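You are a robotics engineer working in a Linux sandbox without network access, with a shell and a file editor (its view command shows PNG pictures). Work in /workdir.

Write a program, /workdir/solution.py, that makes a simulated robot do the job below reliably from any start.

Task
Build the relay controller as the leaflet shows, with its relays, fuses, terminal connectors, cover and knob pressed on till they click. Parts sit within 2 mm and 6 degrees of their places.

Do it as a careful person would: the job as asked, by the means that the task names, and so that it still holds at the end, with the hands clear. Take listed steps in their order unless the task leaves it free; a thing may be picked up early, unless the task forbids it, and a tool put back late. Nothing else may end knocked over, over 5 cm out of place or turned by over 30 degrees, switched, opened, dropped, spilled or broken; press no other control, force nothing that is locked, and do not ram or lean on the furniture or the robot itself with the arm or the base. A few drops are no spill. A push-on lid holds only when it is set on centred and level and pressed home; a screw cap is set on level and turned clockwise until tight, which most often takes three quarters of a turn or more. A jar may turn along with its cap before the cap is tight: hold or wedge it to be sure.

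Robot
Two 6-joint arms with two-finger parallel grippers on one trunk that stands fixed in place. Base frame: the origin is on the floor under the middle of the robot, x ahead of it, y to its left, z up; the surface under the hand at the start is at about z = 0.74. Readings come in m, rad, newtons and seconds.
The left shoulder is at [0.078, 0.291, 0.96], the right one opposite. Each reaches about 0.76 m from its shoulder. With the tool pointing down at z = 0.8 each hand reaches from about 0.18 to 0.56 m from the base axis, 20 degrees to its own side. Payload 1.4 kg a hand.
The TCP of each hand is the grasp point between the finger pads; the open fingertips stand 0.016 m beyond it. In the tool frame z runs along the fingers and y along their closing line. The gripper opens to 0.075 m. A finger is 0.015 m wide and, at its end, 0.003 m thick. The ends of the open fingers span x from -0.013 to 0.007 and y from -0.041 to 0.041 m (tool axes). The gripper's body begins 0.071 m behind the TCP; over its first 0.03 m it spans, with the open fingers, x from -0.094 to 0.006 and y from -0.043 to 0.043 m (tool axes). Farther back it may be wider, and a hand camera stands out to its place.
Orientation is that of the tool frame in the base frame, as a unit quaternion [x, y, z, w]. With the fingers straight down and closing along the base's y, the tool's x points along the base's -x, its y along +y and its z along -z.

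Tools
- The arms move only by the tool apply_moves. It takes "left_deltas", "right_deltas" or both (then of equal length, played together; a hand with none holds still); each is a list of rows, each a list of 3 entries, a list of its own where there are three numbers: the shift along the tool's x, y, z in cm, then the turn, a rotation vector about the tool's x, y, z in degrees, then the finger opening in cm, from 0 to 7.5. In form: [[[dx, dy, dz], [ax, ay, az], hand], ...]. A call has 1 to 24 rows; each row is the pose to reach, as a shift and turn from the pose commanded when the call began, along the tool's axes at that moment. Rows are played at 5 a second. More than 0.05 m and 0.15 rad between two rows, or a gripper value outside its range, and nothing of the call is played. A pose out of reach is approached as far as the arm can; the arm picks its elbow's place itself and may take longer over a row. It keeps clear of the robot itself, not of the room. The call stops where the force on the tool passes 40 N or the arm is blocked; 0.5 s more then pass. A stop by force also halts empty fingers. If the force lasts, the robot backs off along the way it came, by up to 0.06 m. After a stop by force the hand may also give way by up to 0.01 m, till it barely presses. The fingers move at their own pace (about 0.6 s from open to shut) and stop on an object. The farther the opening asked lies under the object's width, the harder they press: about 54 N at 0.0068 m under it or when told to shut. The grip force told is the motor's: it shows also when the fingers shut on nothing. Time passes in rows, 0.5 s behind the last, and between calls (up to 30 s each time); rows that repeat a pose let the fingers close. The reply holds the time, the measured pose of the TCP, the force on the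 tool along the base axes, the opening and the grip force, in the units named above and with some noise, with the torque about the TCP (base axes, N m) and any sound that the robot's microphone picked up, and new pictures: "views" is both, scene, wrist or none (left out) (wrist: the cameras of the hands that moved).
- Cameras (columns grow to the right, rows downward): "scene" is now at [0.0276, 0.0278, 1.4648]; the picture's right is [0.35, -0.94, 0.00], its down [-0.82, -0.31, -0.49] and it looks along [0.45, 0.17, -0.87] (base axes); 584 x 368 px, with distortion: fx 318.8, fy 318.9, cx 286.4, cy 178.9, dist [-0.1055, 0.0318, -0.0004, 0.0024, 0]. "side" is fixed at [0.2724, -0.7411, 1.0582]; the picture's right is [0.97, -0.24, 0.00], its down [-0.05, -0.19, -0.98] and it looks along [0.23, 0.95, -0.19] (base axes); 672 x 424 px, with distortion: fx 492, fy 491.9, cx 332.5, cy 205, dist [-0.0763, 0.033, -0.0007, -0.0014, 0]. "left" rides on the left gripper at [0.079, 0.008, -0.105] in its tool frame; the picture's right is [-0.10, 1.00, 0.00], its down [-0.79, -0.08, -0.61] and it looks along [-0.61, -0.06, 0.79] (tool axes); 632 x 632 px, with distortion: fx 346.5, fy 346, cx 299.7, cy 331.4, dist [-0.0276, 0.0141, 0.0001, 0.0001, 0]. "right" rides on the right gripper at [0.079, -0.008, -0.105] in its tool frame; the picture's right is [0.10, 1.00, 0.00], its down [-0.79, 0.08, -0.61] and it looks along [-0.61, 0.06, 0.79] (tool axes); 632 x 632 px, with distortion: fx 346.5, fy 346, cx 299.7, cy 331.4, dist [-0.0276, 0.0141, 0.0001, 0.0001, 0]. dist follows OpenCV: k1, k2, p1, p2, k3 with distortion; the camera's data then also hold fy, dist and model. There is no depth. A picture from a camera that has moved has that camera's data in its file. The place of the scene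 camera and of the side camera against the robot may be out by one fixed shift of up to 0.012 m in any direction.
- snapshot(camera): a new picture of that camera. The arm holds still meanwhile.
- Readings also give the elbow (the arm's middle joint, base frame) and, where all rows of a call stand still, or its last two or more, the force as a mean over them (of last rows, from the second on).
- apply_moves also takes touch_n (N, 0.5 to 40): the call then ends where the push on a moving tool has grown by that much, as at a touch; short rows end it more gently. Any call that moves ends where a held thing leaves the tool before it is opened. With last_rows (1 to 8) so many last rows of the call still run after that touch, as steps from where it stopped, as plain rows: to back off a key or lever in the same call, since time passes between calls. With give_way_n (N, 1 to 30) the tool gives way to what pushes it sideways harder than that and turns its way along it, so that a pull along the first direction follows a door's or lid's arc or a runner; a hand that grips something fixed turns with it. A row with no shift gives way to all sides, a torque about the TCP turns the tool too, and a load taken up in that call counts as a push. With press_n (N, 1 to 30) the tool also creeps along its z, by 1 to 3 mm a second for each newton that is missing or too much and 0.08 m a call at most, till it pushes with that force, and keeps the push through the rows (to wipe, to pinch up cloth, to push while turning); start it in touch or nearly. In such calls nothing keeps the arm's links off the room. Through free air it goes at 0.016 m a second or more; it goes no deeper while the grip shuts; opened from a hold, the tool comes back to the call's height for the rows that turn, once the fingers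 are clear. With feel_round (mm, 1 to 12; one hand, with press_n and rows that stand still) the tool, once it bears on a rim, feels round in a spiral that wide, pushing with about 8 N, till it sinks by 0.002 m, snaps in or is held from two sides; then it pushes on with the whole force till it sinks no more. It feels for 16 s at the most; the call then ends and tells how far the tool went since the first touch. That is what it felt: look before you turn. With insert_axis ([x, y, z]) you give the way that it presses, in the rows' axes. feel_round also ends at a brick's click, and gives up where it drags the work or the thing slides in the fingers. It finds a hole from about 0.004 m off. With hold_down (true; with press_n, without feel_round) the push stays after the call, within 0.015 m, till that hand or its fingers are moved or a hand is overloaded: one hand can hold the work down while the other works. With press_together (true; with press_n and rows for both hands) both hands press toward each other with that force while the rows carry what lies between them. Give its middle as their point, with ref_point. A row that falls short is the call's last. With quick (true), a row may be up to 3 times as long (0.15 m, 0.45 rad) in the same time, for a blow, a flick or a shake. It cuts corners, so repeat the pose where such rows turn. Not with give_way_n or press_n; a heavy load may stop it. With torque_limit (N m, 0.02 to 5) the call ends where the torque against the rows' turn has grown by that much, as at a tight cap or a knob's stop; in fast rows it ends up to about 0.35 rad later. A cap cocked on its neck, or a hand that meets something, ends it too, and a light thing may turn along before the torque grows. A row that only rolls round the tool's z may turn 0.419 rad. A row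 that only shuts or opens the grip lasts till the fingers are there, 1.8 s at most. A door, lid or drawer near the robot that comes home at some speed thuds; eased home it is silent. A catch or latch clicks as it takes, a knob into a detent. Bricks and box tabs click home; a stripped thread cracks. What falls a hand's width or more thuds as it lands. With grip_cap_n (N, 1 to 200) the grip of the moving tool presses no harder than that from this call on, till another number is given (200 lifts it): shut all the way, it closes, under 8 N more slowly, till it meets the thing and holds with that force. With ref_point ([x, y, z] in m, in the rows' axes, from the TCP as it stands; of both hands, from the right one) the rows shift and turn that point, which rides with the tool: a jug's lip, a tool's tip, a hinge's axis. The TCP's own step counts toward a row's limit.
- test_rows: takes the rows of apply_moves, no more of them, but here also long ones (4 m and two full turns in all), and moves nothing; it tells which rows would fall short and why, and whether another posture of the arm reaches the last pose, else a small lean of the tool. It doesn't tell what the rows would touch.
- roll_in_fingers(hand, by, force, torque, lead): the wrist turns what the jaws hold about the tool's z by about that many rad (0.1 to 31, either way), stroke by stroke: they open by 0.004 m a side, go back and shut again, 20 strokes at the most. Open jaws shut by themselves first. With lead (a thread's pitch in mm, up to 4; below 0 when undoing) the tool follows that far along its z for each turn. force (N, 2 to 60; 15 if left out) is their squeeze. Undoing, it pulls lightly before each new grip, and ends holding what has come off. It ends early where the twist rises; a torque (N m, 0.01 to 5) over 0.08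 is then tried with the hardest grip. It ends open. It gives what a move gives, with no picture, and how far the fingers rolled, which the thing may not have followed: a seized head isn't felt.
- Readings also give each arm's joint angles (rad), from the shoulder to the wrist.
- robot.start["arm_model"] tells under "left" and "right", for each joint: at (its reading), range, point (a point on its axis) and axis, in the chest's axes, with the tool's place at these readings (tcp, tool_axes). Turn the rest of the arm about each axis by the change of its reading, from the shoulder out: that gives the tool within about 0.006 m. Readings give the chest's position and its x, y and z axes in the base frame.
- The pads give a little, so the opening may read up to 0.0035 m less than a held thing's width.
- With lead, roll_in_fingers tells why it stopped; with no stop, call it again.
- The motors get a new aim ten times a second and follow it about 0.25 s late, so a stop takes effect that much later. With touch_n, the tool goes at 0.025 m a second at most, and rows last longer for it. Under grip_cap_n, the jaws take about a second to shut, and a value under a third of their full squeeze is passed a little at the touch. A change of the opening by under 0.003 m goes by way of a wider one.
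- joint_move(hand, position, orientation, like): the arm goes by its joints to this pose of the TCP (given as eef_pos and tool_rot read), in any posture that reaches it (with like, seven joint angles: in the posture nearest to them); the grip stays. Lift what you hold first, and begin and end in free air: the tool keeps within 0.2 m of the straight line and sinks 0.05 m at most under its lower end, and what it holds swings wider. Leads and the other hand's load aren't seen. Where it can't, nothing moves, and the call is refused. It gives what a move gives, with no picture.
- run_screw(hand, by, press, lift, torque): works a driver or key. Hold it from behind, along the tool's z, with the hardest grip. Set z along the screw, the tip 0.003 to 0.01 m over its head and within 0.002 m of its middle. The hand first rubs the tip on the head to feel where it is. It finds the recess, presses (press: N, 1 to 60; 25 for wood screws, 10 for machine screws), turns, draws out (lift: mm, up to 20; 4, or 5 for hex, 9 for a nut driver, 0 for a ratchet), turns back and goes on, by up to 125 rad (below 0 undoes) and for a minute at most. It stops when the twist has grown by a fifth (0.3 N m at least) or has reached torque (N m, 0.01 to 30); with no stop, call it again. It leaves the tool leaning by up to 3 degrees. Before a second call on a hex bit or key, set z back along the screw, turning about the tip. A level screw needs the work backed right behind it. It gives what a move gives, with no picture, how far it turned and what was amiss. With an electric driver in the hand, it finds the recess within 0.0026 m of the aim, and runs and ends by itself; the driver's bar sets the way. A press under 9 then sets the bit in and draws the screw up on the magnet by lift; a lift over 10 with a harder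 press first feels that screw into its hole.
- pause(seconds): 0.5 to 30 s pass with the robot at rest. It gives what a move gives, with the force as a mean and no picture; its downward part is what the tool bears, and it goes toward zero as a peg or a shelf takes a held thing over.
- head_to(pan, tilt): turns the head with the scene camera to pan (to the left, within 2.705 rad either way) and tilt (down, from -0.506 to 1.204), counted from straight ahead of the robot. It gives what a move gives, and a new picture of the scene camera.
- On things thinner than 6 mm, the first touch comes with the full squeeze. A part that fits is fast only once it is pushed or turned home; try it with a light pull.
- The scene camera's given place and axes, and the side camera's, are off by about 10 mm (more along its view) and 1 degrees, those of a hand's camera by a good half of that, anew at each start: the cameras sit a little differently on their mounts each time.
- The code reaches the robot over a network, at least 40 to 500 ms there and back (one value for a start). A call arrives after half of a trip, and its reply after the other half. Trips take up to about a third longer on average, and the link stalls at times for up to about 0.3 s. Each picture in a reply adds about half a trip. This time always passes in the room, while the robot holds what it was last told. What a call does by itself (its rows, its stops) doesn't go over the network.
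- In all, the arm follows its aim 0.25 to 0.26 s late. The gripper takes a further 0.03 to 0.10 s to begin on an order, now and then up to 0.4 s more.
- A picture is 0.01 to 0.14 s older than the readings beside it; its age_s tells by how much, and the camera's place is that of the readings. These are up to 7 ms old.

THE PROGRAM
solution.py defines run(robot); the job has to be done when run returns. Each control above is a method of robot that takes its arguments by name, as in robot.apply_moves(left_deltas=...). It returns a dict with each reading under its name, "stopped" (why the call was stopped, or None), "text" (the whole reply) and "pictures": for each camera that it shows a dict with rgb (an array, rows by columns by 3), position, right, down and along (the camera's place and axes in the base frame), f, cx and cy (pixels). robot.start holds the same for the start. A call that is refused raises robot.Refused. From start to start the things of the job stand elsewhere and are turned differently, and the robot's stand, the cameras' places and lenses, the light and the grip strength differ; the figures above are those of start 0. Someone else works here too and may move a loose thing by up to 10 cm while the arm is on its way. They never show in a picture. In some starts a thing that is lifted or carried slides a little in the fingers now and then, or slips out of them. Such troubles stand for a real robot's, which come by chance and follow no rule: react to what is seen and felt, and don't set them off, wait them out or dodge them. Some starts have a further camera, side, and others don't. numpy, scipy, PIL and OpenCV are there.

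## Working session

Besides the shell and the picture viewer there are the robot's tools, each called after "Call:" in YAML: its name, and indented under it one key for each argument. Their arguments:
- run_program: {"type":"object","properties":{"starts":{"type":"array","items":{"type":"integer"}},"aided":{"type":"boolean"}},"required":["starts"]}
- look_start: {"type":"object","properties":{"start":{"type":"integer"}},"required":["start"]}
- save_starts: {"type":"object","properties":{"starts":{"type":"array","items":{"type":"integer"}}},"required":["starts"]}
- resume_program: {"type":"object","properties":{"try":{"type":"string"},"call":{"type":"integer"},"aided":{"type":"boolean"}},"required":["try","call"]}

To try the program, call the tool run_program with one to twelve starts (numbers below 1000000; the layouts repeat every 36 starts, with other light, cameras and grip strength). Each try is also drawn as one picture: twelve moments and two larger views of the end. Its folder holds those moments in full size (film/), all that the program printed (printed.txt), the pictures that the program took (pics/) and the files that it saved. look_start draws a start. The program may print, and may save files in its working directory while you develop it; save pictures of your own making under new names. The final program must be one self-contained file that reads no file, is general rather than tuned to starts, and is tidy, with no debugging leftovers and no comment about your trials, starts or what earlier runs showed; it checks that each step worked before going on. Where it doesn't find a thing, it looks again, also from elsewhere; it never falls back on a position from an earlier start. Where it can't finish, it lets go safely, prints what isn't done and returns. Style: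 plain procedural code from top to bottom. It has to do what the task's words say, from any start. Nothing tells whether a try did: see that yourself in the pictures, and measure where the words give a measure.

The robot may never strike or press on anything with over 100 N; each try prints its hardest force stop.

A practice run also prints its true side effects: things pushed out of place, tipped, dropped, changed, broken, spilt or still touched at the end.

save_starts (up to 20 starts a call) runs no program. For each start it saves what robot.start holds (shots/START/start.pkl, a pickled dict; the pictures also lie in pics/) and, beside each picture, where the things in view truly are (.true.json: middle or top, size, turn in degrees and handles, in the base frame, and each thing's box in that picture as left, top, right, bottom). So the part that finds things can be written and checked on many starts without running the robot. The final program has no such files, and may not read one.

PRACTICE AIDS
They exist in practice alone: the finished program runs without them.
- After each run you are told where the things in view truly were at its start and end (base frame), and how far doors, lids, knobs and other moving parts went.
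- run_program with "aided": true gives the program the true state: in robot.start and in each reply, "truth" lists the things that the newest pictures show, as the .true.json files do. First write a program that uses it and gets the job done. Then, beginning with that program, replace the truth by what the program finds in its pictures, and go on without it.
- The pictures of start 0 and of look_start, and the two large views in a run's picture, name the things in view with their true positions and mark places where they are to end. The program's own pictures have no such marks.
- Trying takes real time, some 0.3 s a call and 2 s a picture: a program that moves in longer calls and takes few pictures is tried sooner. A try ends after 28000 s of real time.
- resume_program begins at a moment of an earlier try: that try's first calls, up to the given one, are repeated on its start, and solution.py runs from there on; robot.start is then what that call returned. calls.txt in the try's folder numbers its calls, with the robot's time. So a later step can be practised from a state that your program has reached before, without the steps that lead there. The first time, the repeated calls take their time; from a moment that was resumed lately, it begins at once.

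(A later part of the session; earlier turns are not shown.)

```bash
cd /workdir; cat src/a_base.py src/b_shapes.py
```

```text
"""Builds the relay controller: board, relays, fuses, connectors, cover and knob.

Lengths are in mm, angles in degrees, and a pose is a 4 x 4 matrix in the base frame.
"""
from functools import cache

import cv2
import numpy as np
from numpy.linalg import inv, norm
from scipy.linalg import eigh
from scipy.optimize import least_squares
from scipy.spatial import ConvexHull
from scipy.spatial.transform import Rotation

X, Y, Z = 0, 1, 2
UP = np.array([0.0, 0.0, 1.0])
TABLE_Z = 740.0

link = {}     # the robot and its latest reply
arms = {}     # for each hand: its calibration, its finger opening and what it holds
things = []   # what is known to be on the table


# ---------------------------------------------------------------- geometry

def identities(shape):
    return np.tile(np.eye(4), tuple(shape) + (1, 1))


def shift(x, y, z):
    T = identities(np.broadcast(x, y, z).shape)
    T[..., 0, 3], T[..., 1, 3], T[..., 2, 3] = x, y, z
    return T


def turn(axis, degrees):
    a = np.radians(degrees)
    i, j = (axis + 1) % 3, (axis + 2) % 3
    T = identities(np.shape(a))
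    T[..., i, i] = T[..., j, j] = np.cos(a)
    T[..., j, i], T[..., i, j] = np.sin(a), -np.sin(a)
    return T


def frame(R, position):
    T = np.eye(4)
    T[:3, :3], T[:3, 3] = R, position
    return T


def twist(v):
    """The pose for a shift and a rotation vector."""
    return frame(Rotation.from_rotvec(v[3:], degrees=True).as_matrix(), v[:3])


def untwist(T):
    return np.r_[T[:3, 3], Rotation.from_matrix(T[:3, :3]).as_rotvec(degrees=True)]


def carry(T, points):
    """Points moved by a pose, or by each of several poses."""
    return np.asarray(points, float) @ np.swapaxes(T[..., :3, :3], -1, -2) + T[..., None, :3, 3]


def unit(v):
    return v / (norm(v, axis=-1, keepdims=True) + 1e-12)


def lattice(*axes):
    return np.stack(np.meshgrid(*axes, indexing="ij"), -1).reshape(-1, len(axes))


def spread(half, step):
    n = int(np.ceil(half / step))
    return np.arange(-n, n + 1) * float(step)


def heading(v):
    return np.degrees(np.arctan2(v[..., 1], v[..., 0]))


def slant(a, b):
    """The angle between two directions."""
    return np.degrees(np.arccos(np.clip((unit(a) * unit(b)).sum(-1), -1, 1)))


# ---------------------------------------------------------------- the arms' joints

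SIDE = {"left": 1, "right": -1}
DOWN = np.diag([-1.0, 1.0, -1.0, 1.0])
UPPER_ARM, FOREARM, FOREARM_BEND = 264.0, np.hypot(245, 60), np.degrees(np.arctan2(60, 245))
LOWEST = np.array([-148.0, -88, FOREARM_BEND + 10, -88, 2, -118])
HIGHEST = np.array([173.0, 118, 175, 88, 178, 118])
STIFFNESS = np.array([80.0, 80, 80, 10, 10, 10])   # N m per rad


def shoulder(hand):
    return np.array([60.0, 300.0 * SIDE[hand], 960.0])


def forward(hand, q):
    """The tool's pose for joint angles."""
    s, q = SIDE[hand], np.moveaxis(q, -1, 0)
    return (shift(*shoulder(hand)) @ turn(Z, -s * q[0]) @ shift(20, 0, 0) @ turn(Y, q[1])
            @ shift(0, 0, UPPER_ARM) @ turn(Y, q[2]) @ shift(-60, 0, 245) @ turn(Y, q[3] - 180)
            @ shift(0, 0, -74) @ turn(X, s * (q[4] - 90)) @ turn(Z, s * q[5])
            @ shift(-44, 0, -166.5) @ DOWN)


def inverse(hand, T):
    """The joint angles for a tool's pose; beyond reach the elbow comes out straight."""
    s = SIDE[hand]
    wrist = (T @ np.array([-44, 0, -166.5, 1]))[..., :3] - shoulder(hand)
    swing = heading(wrist)
    local = turn(Z, -swing) @ T
    pitch = np.arctan2(local[..., 0, 2], -local[..., 2, 2])
    lean = np.degrees(np.arcsin(np.clip(local[..., 1, 2], -1, 1)))
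    out = np.hypot(wrist[..., 0], wrist[..., 1]) - 20 - 74 * np.sin(pitch)
    rise = wrist[..., 2] + 74 * np.cos(pitch)
    bend = np.arccos(np.clip((out ** 2 + rise ** 2 - UPPER_ARM ** 2 - FOREARM ** 2)
                             / (2 * UPPER_ARM * FOREARM), -1, 1))
    upper = np.degrees(np.arctan2(out, rise)
                       - np.arctan2(FOREARM * np.sin(bend), UPPER_ARM + FOREARM * np.cos(bend)))
    elbow, pitch = np.degrees(bend) + FOREARM_BEND, np.degrees(pitch)
    roll = heading((turn(X, -lean) @ turn(Y, pitch) @ local @ DOWN)[..., :2, 0])
    return np.stack([-s * swing, upper, elbow, 180 - pitch - upper - elbow, 90 + s * lean, s * roll], -1)


def pointing(yaw, pitch=0.0, lean=0.0):
    """The tool turned down, its camera facing along yaw and its fingers pitched that way."""
    return turn(Z, yaw) @ turn(Y, -np.asarray(pitch)) @ turn(X, lean) @ DOWN


def leeway(hand, T):
    """How many degrees the joints have to spare at a pose; less where the hand comes near the trunk."""
    q = inverse(hand, T) - arms[hand]["offset"]
    beyond = np.abs(carry(T, [(-32, 0, -23), (53, 0, -211)])) - (130, 380, 950)
    from_trunk = (norm(np.maximum(beyond, 0), axis=-1) - (93, 27)).min(-1)
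    return np.minimum(np.minimum(q - LOWEST, HIGHEST - q).min(-1), from_trunk / 2)

# ---------------------------------------------------------------- shapes
# A shape is a union of convex solids, each given by its corners and its colour.

TABLE = np.array([150.0, 125.0, 102.0])
PCB, SOCKET, SLOT = (44, 96, 79), (40, 44, 47), (8, 10, 14)
SHELL, WHITE, NAVY, STEEL = (201, 200, 195), (208, 210, 212), (52, 74, 103), (150, 152, 152)
BLUE, GREEN, ORANGE, GREY = (50, 98, 178), (76, 153, 98), (215, 123, 50), (158, 162, 168)
YELLOW, RED, BLACK, FINGER = (222, 196, 36), (204, 52, 38), (34, 35, 37), (60, 60, 60)


def block(xs, ys, zs, colour, edged=True):
    return lattice(xs, ys, zs).astype(float), colour, edged


def slab(x, y, half_x, half_y, zs, colour, edged=True):
    return block((x - half_x, x + half_x), (y - half_y, y + half_y), zs, colour, edged)


def patch(x, y, half_x, half_y, z, colour):
    return slab(x, y, half_x, half_y, (z, z + 0.05), colour)


def drum(x, radii, zs, colour, sides=20):
    angles = np.arange(sides) * 2 * np.pi / sides
    return np.array([(x + r * np.cos(a), r * np.sin(a), z) for r, z in zip(radii, zs) for a in angles]), colour, True


def well(x, y, half_x, half_y, wall, height, colour):
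    return [solid for s in (-1, 1) for solid in (
        slab(x + s * (half_x - wall / 2), y, wall / 2, half_y, (0, height), colour),
        slab(x, y + s * (half_y - wall / 2), half_x - wall, wall / 2, (0, height), colour))]


def wall(axis, inner, bevel, outer, span, zs):
    """A wall of the housing that faces along an axis, with a lead-in at its inner top edge."""
    low, knee, top = zs
    section = [(inner, low), (inner, knee), (bevel, top), (outer, top), (outer, low)]
    return np.array([(a, b, z) if axis == X else (b, a, z) for a, z in section for b in span], float), SHELL, True


def shape_of(solids, pitch=1.0):
    """Faces for casting rays, and points along the edges for fitting."""
    faces, points, directions = [], [], []
    for corners, _, edged in solids:
        planes = ConvexHull(corners).equations
        on = np.abs(corners @ planes[:, :3].T + planes[:, 3]) < 1e-6
        distinct = np.unique(on, axis=1, return_index=True)[1]
        on = on[:, distinct].astype(int)
        faces.append(planes[distinct])
        for a, b in zip(*np.nonzero(np.triu(on @ on.T >= 2, 1) * edged)):
            edge = corners[b] - corners[a]
            count = int(norm(edge) / pitch + 0.4)
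            points += [corners[a] + edge * (k + 0.5) / count for k in range(count)]
            directions += [unit(edge)] * count
    corners = np.vstack([solid[0] for solid in solids])
    return dict(solids=solids, faces=faces, points=np.array(points), directions=np.array(directions),
                corners=corners, low=corners.min(0), high=corners.max(0))


def board_solids():
    solids = [slab(0, 0, 80, 50, (-1.6, 0), PCB), patch(-74, -35, 4.1, 4.1, 0, YELLOW),
              slab(-12, 37.2, 7, 7, (0, 0.6), SOCKET), slab(63, 0, 7.9, 7.9, (0, 10.7), STEEL),
              drum(63, (2.9, 2.9), (10.7, 53.5), BLACK, 12)]
    for x in (-66, -45, -24, -3):
        solids += well(x, 0, 9.8, 17.2, 1.3, 10.7, SOCKET) + [slab(x, 0, 8.5, 15.9, (0, 6.9), SOCKET, False)]
        solids += [patch(x, y, half, 0.8, 6.9, SLOT) for y, half in ((-10, 2.9), (-3, 2.9), (10, 4.9))]
    for x, colour in ((20, YELLOW), (37, RED)):
        solids += well(x, 0, 7.3, 17.2, 1.3, 12.6, SOCKET) + [slab(x, 0, 6, 15.9, (0, 8.9), SOCKET, False)]
        solids += [patch(x, y, 0.8, 4.45, 8.9, SLOT) for y in (-8, 8)] + [patch(x, -20.9, 4.7, 2.6, 0, colour)]
    for x, y, half, colour in ((-46, -41, 12.75, GREEN), (0, -41, 12.75, GREEN), (46, -41, 12.75, GREEN),
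                               (-46, 41, 7.75, ORANGE), (30, 41, 17.8, GREY)):
        solids += well(x, y, half, 6.65, 2.4, 7.7, colour)
    return solids


def housing_solids():
    solids = [slab(0, 0, 80, 50, (0, 4), (165, 165, 162), False), patch(-85.8, -41, 2.85, 9.7, 16, YELLOW)]
    for s in (-1, 1):
        solids += [wall(X, s * 80.1, s * 82, s * 90, (-54, 54), (0, 14.1, 16)),
                   wall(Y, s * 50.1, s * 52, s * 54, (-80.1, 80.1), (0, 14.1, 16)),
                   wall(X, s * 85.1, s * 87.1, s * 90, (-27.2, 27.2), (16, 20, 22))]
        solids += [wall(Y, t * 27.2, t * 29.2, t * 31.3, (s * 81, s * 90), (16, 20, 22)) for t in (-1, 1)]
        solids += [slab(0, s * y, 80, 1.5, (4, 8.9), SHELL) for y in (15, 44)]
    return solids


def cover_solids():
    return [slab(0, 0, 85, 27, (0, 36.5), WHITE), patch(-26.4, 0, 53.4, 20.55, 36.5, NAVY),
            drum(63, (4.55, 4.55), (36.5, 36.55), BLACK, 12)]


def relay_solids():
    pins = [slab(0, y, half, 0.6, (0, 6), STEEL) for y, half in ((-10, 2.3), (-3, 2.3), (10, 4.4))]
    return [slab(0, 0, 7, 14.5, (6, 32), BLUE), patch(0, -9.55, 4, 2.55, 32.2, RED)] + pins


def fuse_solids(colour):
    return [slab(0, 0, 4, 14.5, (8, 29), colour)] + [slab(0, y, 0.4, 4.1, (0, 8), STEEL) for y in (-8, 8)]


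def connector_solids(poles, colour):
    half = 1.5 + 2.52 * poles
    holes = [block((x - 1.5, x + 1.5), (-7.05, -7), (12.5, 18.5), BLACK) for x in 5.1 * (np.arange(poles) - (poles - 1) / 2)]
    return [slab(0, 0, half, 7, (7, 24), colour), slab(0, 0, half - 1.45, 4, (0, 7), colour),
            patch(0, -4.7, half - 1.1, 1.5, 24.2, WHITE)] + holes


# Sections through a finger: its z, the x of its front and back, its thickness, the relief of its back.
FINGER_SECTIONS = np.array([(16, 4.57, -2, 3.3, 1), (13.8, 5.97, -4.76, 2.78, 0), (1.1, 5.84, -16.66, 5.07, 0),
                            (-15.7, 5.84, -31.76, 8.34, 1), (-42, 6, -60, 24, 2)])


def finger_solids(gap):
    solids = []
    for s in (-1, 1):
        rings = [[(front, s * (gap / 2 + relief), z), (front, s * (gap / 2 + thick), z), (back, s * (gap / 2 + relief), z)]
                 for z, front, back, thick, relief in FINGER_SECTIONS]
        solids += [(np.array(rings[i] + rings[i + 1]), FINGER, i < 3) for i in range(4)]
    return solids


PALM = block((-94, 12), (-62, 62), (-103, -58), FINGER, False)
SHAPES = {
    "housing": shape_of(housing_solids(), 2.5),
    "board": shape_of(board_solids(), 2.0),
    "cover": shape_of(cover_solids(), 2.0),
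    "tray": shape_of([slab(0, 0, 105, 90, (0, 13), WHITE)], 2.5),
    "relay": shape_of(relay_solids()),
    "yellow fuse": shape_of(fuse_solids(YELLOW)),
    "red fuse": shape_of(fuse_solids(RED)),
    "green connector": shape_of(connector_solids(4, GREEN)),
    "orange connector": shape_of(connector_solids(2, ORANGE)),
    "grey connector": shape_of(connector_solids(6, GREY)),
    "knob": shape_of([drum(0, (11.2, 9.8), (0, 16), BLACK)]),
}
```

```bash
cd /workdir; cat src/c_vision.py src/d_motion.py
```

```text
# ---------------------------------------------------------------- pictures

def tint(rgb):
    """Colours as red-green, yellow-blue and a lightly weighted brightness."""
    r, g, b = np.moveaxis(np.log(np.maximum(rgb, 0) + 25.0), -1, 0)
    return np.stack([r - g, (r + g) / 2 - b, 0.15 * (r + g + b)], -1).astype(np.float32)


def lit(paint, normal):
    """A paint's colour on a face: upright faces are darker and lack the sheen of those that look up."""
    upward = np.maximum(np.asarray(normal)[..., 2:], -0.2)
    return np.maximum(np.array(paint) - 22 * (1 - upward), 5) * (0.56 + 0.44 * upward)


def likeness(tints, expected, width):
    return np.exp(-0.5 * (((tints - expected) / width) ** 2).sum(-1))


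def table_likeness(tints):
    return likeness(tints, tint(TABLE), np.float32([0.06, 0.09, 0.4]))


def balanced(rgb):
    """The picture with its colours scaled so that the table has its usual brown; burnt-out parts stay white."""
    rgb = rgb.astype(np.float32)
    pixels = rgb[::4, ::4].reshape(-1, 3) + 1
    warm, yellow = np.log(pixels[:, 0] / pixels[:, 1]), np.log(pixels[:, 1] / pixels[:, 2])
    brown = (warm > 0.08) & (warm < 0.36) & (yellow > 0.02) & (yellow < 0.42) & (pixels[:, 0] > 40)
    image = rgb * (TABLE / np.median(pixels[brown], 0)).astype(np.float32) if brown.sum() > 200 else rgb
    burnt = np.clip((rgb.min(-1, keepdims=True) - 215) / 25, 0, 1)
    return image + burnt * (image.max(-1, keepdims=True) - image)


def camera_pose(picture):
    axes = np.array([picture["right"], picture["down"], picture["along"]]).T
    return frame(Rotation.from_matrix(axes).as_matrix(), np.array(picture["position"]) * 1000)


def view_of(picture, pose):
    image = balanced(picture["rgb"])
    tints = tint(image)
    return dict(image=image, tint=tints, labels=sort_colours(tints), pose=pose, size=np.array(image.shape[1::-1]), dist=picture["dist"],
                focal=np.array([picture["f"], picture["fy"]]), centre=np.array([picture["cx"], picture["cy"]]))


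def lens(view, points):
    """The pixels of points given in the camera's frame."""
    depth = np.maximum(points[..., 2], 1e-3)
    x, y = np.clip(points[..., 0] / depth, -2, 2), np.clip(points[..., 1] / depth, -2, 2)
    k1, k2, p1, p2, k3 = view["dist"]
    r = x * x + y * y
    gain = 1 + r * (k1 + r * (k2 + r * k3))
    bent = np.stack([x * gain + 2 * p1 * x * y + p2 * (r + 2 * x * x),
                     y * gain + 2 * p2 * x * y + p1 * (r + 2 * y * y)], -1)
    return bent * view["focal"] + view["centre"]


def project(view, points):
    return lens(view, carry(inv(view["pose"]), points))


def rays(view, pixels):
    """The directions through pixels, in the camera's frame and one unit deep."""
    directions = np.zeros(np.shape(pixels)[:-1] + (3,)) + UP
    for _ in range(6):
        directions[..., :2] += (pixels - lens(view, directions)) / view["focal"]
    return directions


def ground(view, pixels, z):
    """Where the rays through pixels come down to a height."""
    eye, directions = view["pose"][:3, 3], rays(view, pixels) @ view["pose"][:3, :3].T
    return eye + directions * (z - eye[2]) / np.minimum(directions[..., 2:], -1e-3)


def within(view, pixels, border=0):
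    return ((pixels >= border) & (pixels <= view["size"] - 1 - border)).all(-1)


def sample(image, pixels):
    count, shape = int(np.prod(pixels.shape[:-1])), pixels.shape[:-1] + image.shape[2:]
    flat = np.zeros((count + 1024 - count % 1024, 2), np.float32)
    flat[:count] = pixels.reshape(-1, 2)
    values = cv2.remap(image, flat.reshape(-1, 1024, 2), None, cv2.INTER_LINEAR, borderMode=cv2.BORDER_REPLICATE)
    return values.reshape((-1,) + image.shape[2:])[:count].reshape(shape)


def render(eye, bodies, directions):
    """Depth, paint, normal and index of the first of the (shape, pose) bodies that each ray meets."""
    count = len(directions)
    depth, colour, normal, owner = np.full(count, 1e6), np.tile(TABLE, (count, 1)), np.tile(UP, (count, 1)), np.full(count, -1)
    for index, (shape, pose) in enumerate(bodies):
        T = inv(eye) @ pose
        for (corners, paint, _), planes in zip(shape["solids"], shape["faces"]):
            corners = carry(T, corners)
            if corners[:, 2].max() < 1:
                continue
            near = np.arange(count)
            if corners[:, 2].min() > 1:
                flat = corners[:, :2] / corners[:, 2:]
                low, high = flat.min(0), flat.max(0)
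                near = np.nonzero((directions[:, 0] > low[0]) & (directions[:, 0] < high[0])
                                  & (directions[:, 1] > low[1]) & (directions[:, 1] < high[1]))[0]
            if not len(near):
                continue
            normals = planes[:, :3] @ T[:3, :3].T
            facing = directions[near] @ normals.T
            crossing = (normals @ T[:3, 3] - planes[:, 3]) / (facing + 1e-12)
            entries = np.where(facing < 0, crossing, -1e9)
            entry = entries.max(1)
            hit = (entry < np.where(facing < 0, 1e9, crossing).min(1)) & (entry > 0) & (entry < depth[near])
            near, face = near[hit], entries[hit].argmax(1)
            depth[near], colour[near], owner[near] = entry[hit], paint, index
            normal[near] = normals[face] @ eye[:3, :3].T
    return depth, colour, normal, owner


def expected_edges(view, shape, pose, others, creases=True):
    """The edge points of a body that should show: index, pixel, normal and the colour step across."""
    T = inv(view["pose"]) @ pose
    points = carry(T, shape["points"])
    pixels = lens(view, points)
    index = np.nonzero((points[:, 2] > 20) & within(view, pixels, 6))[0]
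    points, pixels = points[index], pixels[index]
    along = lens(view, points + 0.1 * shape["directions"][index] @ T[:3, :3].T) - pixels
    crosswise = norm(along, axis=1) * 10 * points[:, 2] / view["focal"][0] > 0.3
    normals = unit(along)[:, ::-1] * (-1, 1)
    probes = np.vstack([points / points[:, 2:], rays(view, pixels + 0.8 * normals), rays(view, pixels - 0.8 * normals)])
    depth, paint, facing, owner = (np.array(np.split(part, 3))
                                  for part in render(view["pose"], [(shape, pose)] + list(others), probes))
    steps = lit(paint[1], facing[1]) - lit(paint[2], facing[2])
    shown = crosswise & (depth[0] > points[:, 2] - 0.15) & (owner[1:] == 0).any(0) & (norm(steps, axis=1) > 12)
    shown &= creases | (norm(paint[1] - paint[2], axis=1) > 12)
    return index[shown], pixels[shown], normals[shown], steps[shown]


def telling(steps):
    """The direction in colour along which to seek each step; small changes of brightness may be shadow."""
    bright = steps.mean(1, keepdims=True)
    return unit(steps - 0.6 * bright - 0.35 * np.clip(bright, -40, 40))


def find_edges(view, pixels, normals, steps, reach):
    """The nearby place of each expected edge in the picture, and how far it is to be trusted."""
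    offsets = np.arange(-reach - 1, reach + 1.01, 0.5)
    lines = pixels[:, None] + offsets[None, :, None] * normals[:, None]
    sideways = (normals[:, ::-1] * (1, -1))[:, None]
    profile = sum(sample(view["image"], lines + k * sideways) for k in (-1.2, 0, 1.2)) / 3
    hue = telling(steps)
    slope = np.einsum("nsc,nc->ns", profile[:, 3:] - profile[:, :-3], hue)
    offsets = (offsets[3:] + offsets[:-3]) / 2
    wanted = 0.45 * (steps * hue).sum(1)
    peak = np.pad((slope[:, 1:-1] >= slope[:, 2:]) & (slope[:, 1:-1] > slope[:, :-2]), ((0, 0), (1, 1)))
    merit = peak * np.minimum(slope, wanted[:, None] + 0.2 * slope) * np.exp(-0.5 * (offsets / (0.8 * reach)) ** 2)
    i, j = np.arange(len(pixels)), merit.argmax(1).clip(1, len(offsets) - 2)
    before, top, after = slope[i, j - 1], slope[i, j], slope[i, j + 1]
    offset = offsets[j] + 0.5 * np.clip(0.5 * (before - after) / np.minimum(before - 2 * top + after, -1e-6), -1, 1)
    trust = (peak[i, j] & (top > np.maximum(2.5, 0.2 * wanted))) * np.minimum(top / 15, 1)
    return pixels + offset[:, None] * normals, trust


def slack(pose, normal, slide, spin, lift, tilt):
    """How firmly a body is expected to keep to a plane, as an information matrix in its own axes."""
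    across = np.outer(pose[:3, :3].T @ normal, pose[:3, :3].T @ normal)
    along, zero = np.eye(3) - across, np.zeros((3, 3))
    return np.block([[along / slide ** 2 + across / lift ** 2, zero], [zero, across / spin ** 2 + along / tilt ** 2]])


def image_slopes(view, T, points, directions):
    """How far body points move along picture directions as the body shifts and turns in its own axes."""
    seen = carry(T, points)
    pull = np.c_[directions, -(directions * seen[:, :2]).sum(1) / seen[:, 2]] @ T[:3, :3] * view["focal"][0] / seen[:, 2:]
    return np.c_[pull, np.radians(np.cross(points, pull))]


def fit(view, shape, pose, firmness, others=(), reaches=(4, 2.5, 2), expected=None):
    """Moves a body till its edges lie on those in the picture; share tells how many of them do."""
    expected, to_camera = pose if expected is None else expected, inv(view["pose"])
    for reach in reaches:
        index, pixels, normals, steps = expected_edges(view, shape, pose, others, reach < 3.5)
        if len(index) < 8:
            return dict(pose=pose, share=0.0, found=0, missed=0, weight=np.zeros((6, 6)))
        found, trust = find_edges(view, pixels, normals, steps, reach)
        for scale in np.geomspace(reach, max(0.5, reach / 5), 5):
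            misses = ((found - lens(view, carry(to_camera @ pose, shape["points"][index]))) * normals).sum(1)
            slopes = image_slopes(view, to_camera @ pose, shape["points"][index], normals)
            weighted = slopes.T * trust / (1 + (misses / scale) ** 2) ** 2
            weight = weighted @ slopes
            pose = pose @ twist(np.linalg.solve(weight + firmness, weighted @ misses - firmness @ untwist(inv(expected) @ pose)))
    good = (trust > 0) & (np.abs(misses) < 1)
    shares = eigh((slopes.T * good) @ slopes + firmness / 2, slopes.T @ slopes + firmness, eigvals_only=True)
    return dict(pose=pose, share=(good.mean() + shares[0]) / 2, found=good.sum(), missed=(~good).sum(), weight=weight)


def blend(view, shape, pose, firmness, others=(), blurs=(7, 3.5)):
    """Moves a body till its blurred colours lie on those in the picture: coarse, but from far off."""
    expected, to_camera = pose, inv(view["pose"])
    for blur in blurs:
        corners = project(view, carry(pose, shape["corners"]))
        low, high = np.maximum(corners.min(0) - 3 * blur, 0), np.minimum(corners.max(0) + 3 * blur, view["size"] - 1)
        if (high - low).min() < 4 * blur:
            break
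        grid = np.stack(np.meshgrid(*(np.arange(a, b, blur / 1.3) for a, b in zip(low, high))), -1)
        directions = rays(view, grid.reshape(-1, 2))
        depth, paint, normal, owner = render(view["pose"], [(shape, pose)] + list(others), directions)
        wanted, cover, depth, hidden = (cv2.GaussianBlur(layer.astype(np.float32).reshape(grid.shape[:2] + (-1,)), (0, 0), 1.3).reshape(len(owner), -1)
                                        for layer in (tint(lit(paint, normal)), owner == 0, depth * (owner == 0), owner > 0))
        used = (cover[:, 0] > 0.02) & (hidden[:, 0] < 0.05)
        points = carry(inv(to_camera @ pose), (directions * depth)[used] / cover[used])
        image = cv2.GaussianBlur(view["tint"], (0, 0), blur)
        gradients = [cv2.Sobel(image, -1, *order, scale=1 / 8) for order in ((1, 0), (0, 1))]
        for _ in range(7 * used.any()):
            pixels = lens(view, carry(to_camera @ pose, points))
            misses = (wanted[used] - sample(image, pixels)) * (1, 1, 0.5)
            trust = np.repeat(150 * within(view, pixels) / (1 + (misses ** 2).sum(1) / 0.04), 3)
            steep = np.stack([sample(gradient, pixels) * (1, 1, 0.5) for gradient in gradients], -1)
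            slopes = image_slopes(view, to_camera @ pose, np.repeat(points, 3, axis=0), steep.reshape(-1, 2))
            weighted = slopes.T * trust
            pose = pose @ twist(np.linalg.solve(weighted @ slopes + firmness,
                                                weighted @ misses.ravel() - firmness @ untwist(inv(expected) @ pose)))
    return pose


def best_distinct(scores, pixels, apart, keep):
    """Indices of the best scoring poses whose points differ in the picture."""
    chosen, scores = [], scores.copy()
    for _ in range(keep):
        chosen.append(scores.argmax())
        scores[np.abs(pixels - pixels[chosen[-1]]).max((1, 2)) < apart] = -np.inf
    return chosen


def by_edges(view, shape, pose, trials, others=(), keep=3):
    """The trial poses, all near a pose, under which the body's edges meet the strongest contrast."""
    index, _, normals, steps = expected_edges(view, shape, pose, others)
    if len(index) < 8:
        return [pose]
    some = np.unique(np.linspace(0, len(index) - 1, 160).astype(int))
    normals, steps = normals[some], steps[some]
    pixels = lens(view, carry(inv(view["pose"]) @ trials, shape["points"][index[some]]))
    image = cv2.GaussianBlur(view["image"], (0, 0), 1.2)
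    hue = telling(steps)
    contrast = ((sample(image, pixels + 3 * normals) - sample(image, pixels - 3 * normals)) * hue).sum(-1)
    scores = np.clip(contrast / np.maximum((steps * hue).sum(1), 20), -0.3, 0.7).mean(1)
    return trials[best_distinct(scores, pixels, 6, keep)]


def top_colours(shape):
    """Points on and around a body as it looks from above, their tints, and which are table."""
    low, high = shape["low"] - 12, shape["high"] + 12
    step = np.sqrt(np.prod((high - low)[:2]) / 500)
    spots = lattice(np.arange(low[0] + step / 2, high[0], step), np.arange(low[1] + step / 2, high[1], step))
    eye = shift(0, 0, 5000) @ DOWN
    directions = np.c_[spots * (-1, 1) / 5000, np.ones(len(spots))]
    depth, colour, _, owner = render(eye, [(shape, np.eye(4))], directions)
    return carry(eye, directions * np.where(owner < 0, 5000 - shape["low"][2], depth)[:, None]), tint(colour), owner < 0


def by_colours(view, shape, trials, keep=3, blur=1.5):
    """The trial poses under which an upright body's colours agree best with the picture."""
    points, tints, on_table = top_colours(shape)
    image, scores = cv2.GaussianBlur(np.dstack([view["tint"], table_likeness(view["tint"])]), (0, 0), blur), []
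    for batch in np.array_split(trials, 1 + len(trials) // 2000):
        pixels = lens(view, carry(inv(view["pose"]) @ batch, points))
        seen = sample(image, pixels)
        merit = np.where(on_table, seen[..., 3] - 0.7, likeness(seen[..., :3], tints, np.float32(0.2)) + 0.2 - 1.5 * seen[..., 3])
        scores.append((merit * within(view, pixels)).mean(1))
    ends = carry(trials, [shape["low"], shape["high"]])
    return trials[best_distinct(np.concatenate(scores), ends, 10, keep)]


# ---------------------------------------------------------------- moving

GLIDE_SLOPE = np.array([0.04, 0, 0, 0, 0.05, 0.06])   # degrees per mm of height


def reading(hand):
    reply = link["reply"]
    return frame(Rotation.from_quat(reply[hand + "_tool_rot"]).as_matrix(), np.array(reply[hand + "_eef_pos"]) * 1000)


def corrected(hand, read):
    return forward(hand, inverse(hand, read) + arms[hand]["offset"])


def tool(hand):
    """Where the tool truly is, as far as the calibration tells."""
    return corrected(hand, reading(hand))


def opening(hand):
    return link["reply"][hand + "_finger_gap"] * 1000


def strain(hand, pose, push, point):
    """How far the soft joints must be told to go beyond a pose to push with a force at a point of the tool."""
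    places = carry(forward(hand, inverse(hand, pose) + np.vstack([np.zeros(6), np.eye(6) / 100])), [point])[:, 0]
    return (places[1:] - places[0]) @ push * np.degrees(1) ** 2 / 10 / STIFFNESS


def drive(hand, angles, gap=None, **options):
    """Takes the joints through these angles from those last asked; true if all rows ran."""
    arm = arms[hand]
    arm["gap"] = arm["gap"] if gap is None else float(np.clip(gap, 0, 75))
    for first in range(0, len(angles), 24):
        batch = np.array(angles[first:first + 24])
        steps = map(untwist, inv(forward(hand, arm["asked"] - arm["offset"])) @ forward(hand, batch - arm["offset"]))
        rows = [[(step[:3] / 10).tolist(), step[3:].tolist(), arm["gap"] / 10] for step in steps]
        link["reply"] = link["robot"].apply_moves(**{hand + "_deltas": rows}, **options)
        link["clicks"] += any(word in str(link["reply"].get("heard")) for word in ("snap", "click"))
        arm["asked"] = batch[-1]
        if link["reply"]["stopped"] or any("out of reach" in key for key in link["reply"]):
            arm["asked"] = inverse(hand, tool(hand))
            return False
    return True


def play(hand, path, gap=None, **options):
    """Plays tool poses through free air, taking up what the joints have fallen short so far."""
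    arms[hand]["asked"] = inverse(hand, tool(hand))
    return drive(hand, inverse(hand, np.array(path)), gap, **options)


def straight(start, end, step=40.0):
    """Poses along a straight line, without its start."""
    way = untwist(inv(start) @ end)
    count = int(max(norm(way[:3]) / step, norm(way[3:]) / 7.5)) + 1
    return [start @ twist(way * (k + 1) / count) for k in range(count)]


def sweep(hand, start, end):
    """Poses along an even motion of the joints that never dips, without its start."""
    first, last = inverse(hand, start), inverse(hand, end)
    for count in range(1, 200):
        share = np.linspace(0, 1, count + 1)
        path = forward(hand, first + share[:, None] * (last - first))
        path[:, 2, 3] = np.maximum(path[:, 2, 3], start[2, 3] + share * (end[2, 3] - start[2, 3]))
        steps = inv(path[:-1]) @ path[1:]
        if norm(steps[:, :3, 3], axis=1).max() < 44 and np.trace(steps, axis1=1, axis2=2).min() > 2 + 2 * np.cos(0.135):
            return list(path[1:])


def move(hand, goal, gap=None, step=40.0, **options):
    return play(hand, straight(tool(hand), goal, step) + [goal], gap, **options)


def settle(hand, goal, tolerance=0.7):
    """Moves to a pose, and again for what the soft joints fell short."""
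    for _ in range(5):
        miss = untwist(inv(tool(hand)) @ goal)
        if norm(miss[:3]) < tolerance and norm(miss[3:]) < max(0.7, tolerance / 2):
            break
        move(hand, goal)


def glide(hand, goal, heights):
    """Comes down on a pose by stages, each joint from one side, so that friction and play do not spoil the aim."""
    for height in heights:
        here = inverse(hand, tool(hand))
        there = inverse(hand, shift(0, 0, height) @ goal) + min(height, 35) * GLIDE_SLOPE
        count = int(min(norm(forward(hand, there)[:3, 3] - tool(hand)[:3, 3]) / 2, 7)) + 2
        if not play(hand, forward(hand, np.r_[np.linspace(here, there, count + 1)[1:], [there]])):
            return False
    return True


def bear(hand, pose, push, point, rows=5):
    """Goes evenly to a pose at which a point of the tool pushes with a force."""
    aim = inverse(hand, pose) + strain(hand, pose, push, point)
    return drive(hand, np.r_[np.linspace(arms[hand]["asked"], aim, rows + 1)[1:], [aim] * 2])


def set_fingers(hand, gap, **options):
    play(hand, [tool(hand)] * 4, gap, **options)


def look(hand):
    """A picture from a hand's camera, with the fingers as they stand in it."""
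    arm, picture = arms[hand], link["robot"].snapshot(camera=hand)["pictures"][hand]
    read = camera_pose(picture) @ inv(arm["stated eye"])
    view = view_of(picture, corrected(hand, read) @ arm["eye"])
    view.update(hand=hand, stated=inverse(hand, read), tool=corrected(hand, read))
    view["screens"] = [(shape_of(finger_solids(opening(hand)) + [PALM]), view["tool"])]
    return view


def overview(pan, tilt):
    """A picture from the head's camera."""
    link["reply"] = link["robot"].head_to(pan=pan, tilt=tilt)
    picture = link["reply"]["pictures"]["scene"]
    return dict(view_of(picture, camera_pose(picture) @ link["head"]), hand=None, stated=camera_pose(picture), screens=[])


def find_fingers(hand):
    """Calibrates the place of a hand's camera by its open fingers."""
    view = look(hand)
    shape, pose = shape_of(finger_solids(opening(hand))), view["tool"]
    trials = pose @ shift(*lattice(spread(18, 1.5), spread(14, 1.5), spread(22, 4)).T)
    firmness = np.diag(1 / np.array([6, 6, 8, 0.5, 0.5, 0.5]) ** 2)
    best = max((fit(view, shape, trial, firmness, expected=pose) for trial in by_edges(view, shape, pose, trials)),
               key=lambda result: result["share"])
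    if best["share"] > 0.55:
        arms[hand]["eye"] = arms[hand]["finger eye"] = inv(best["pose"]) @ view["pose"]
        arms[hand]["finger weight"] = best["weight"]
    return best["share"] > 0.55


def begin(robot):
    link.update(robot=robot, reply=robot.start, head=np.eye(4), clicks=0)
    things.clear()
    for hand in SIDE:
        eye = inv(reading(hand)) @ camera_pose(robot.start["pictures"][hand])
        arms[hand] = {"offset": np.zeros(6), "stated eye": eye, "eye": eye, "finger eye": eye,
                      "finger weight": np.zeros((6, 6)), "gap": 75.0, "load": None, "parked": False}
```

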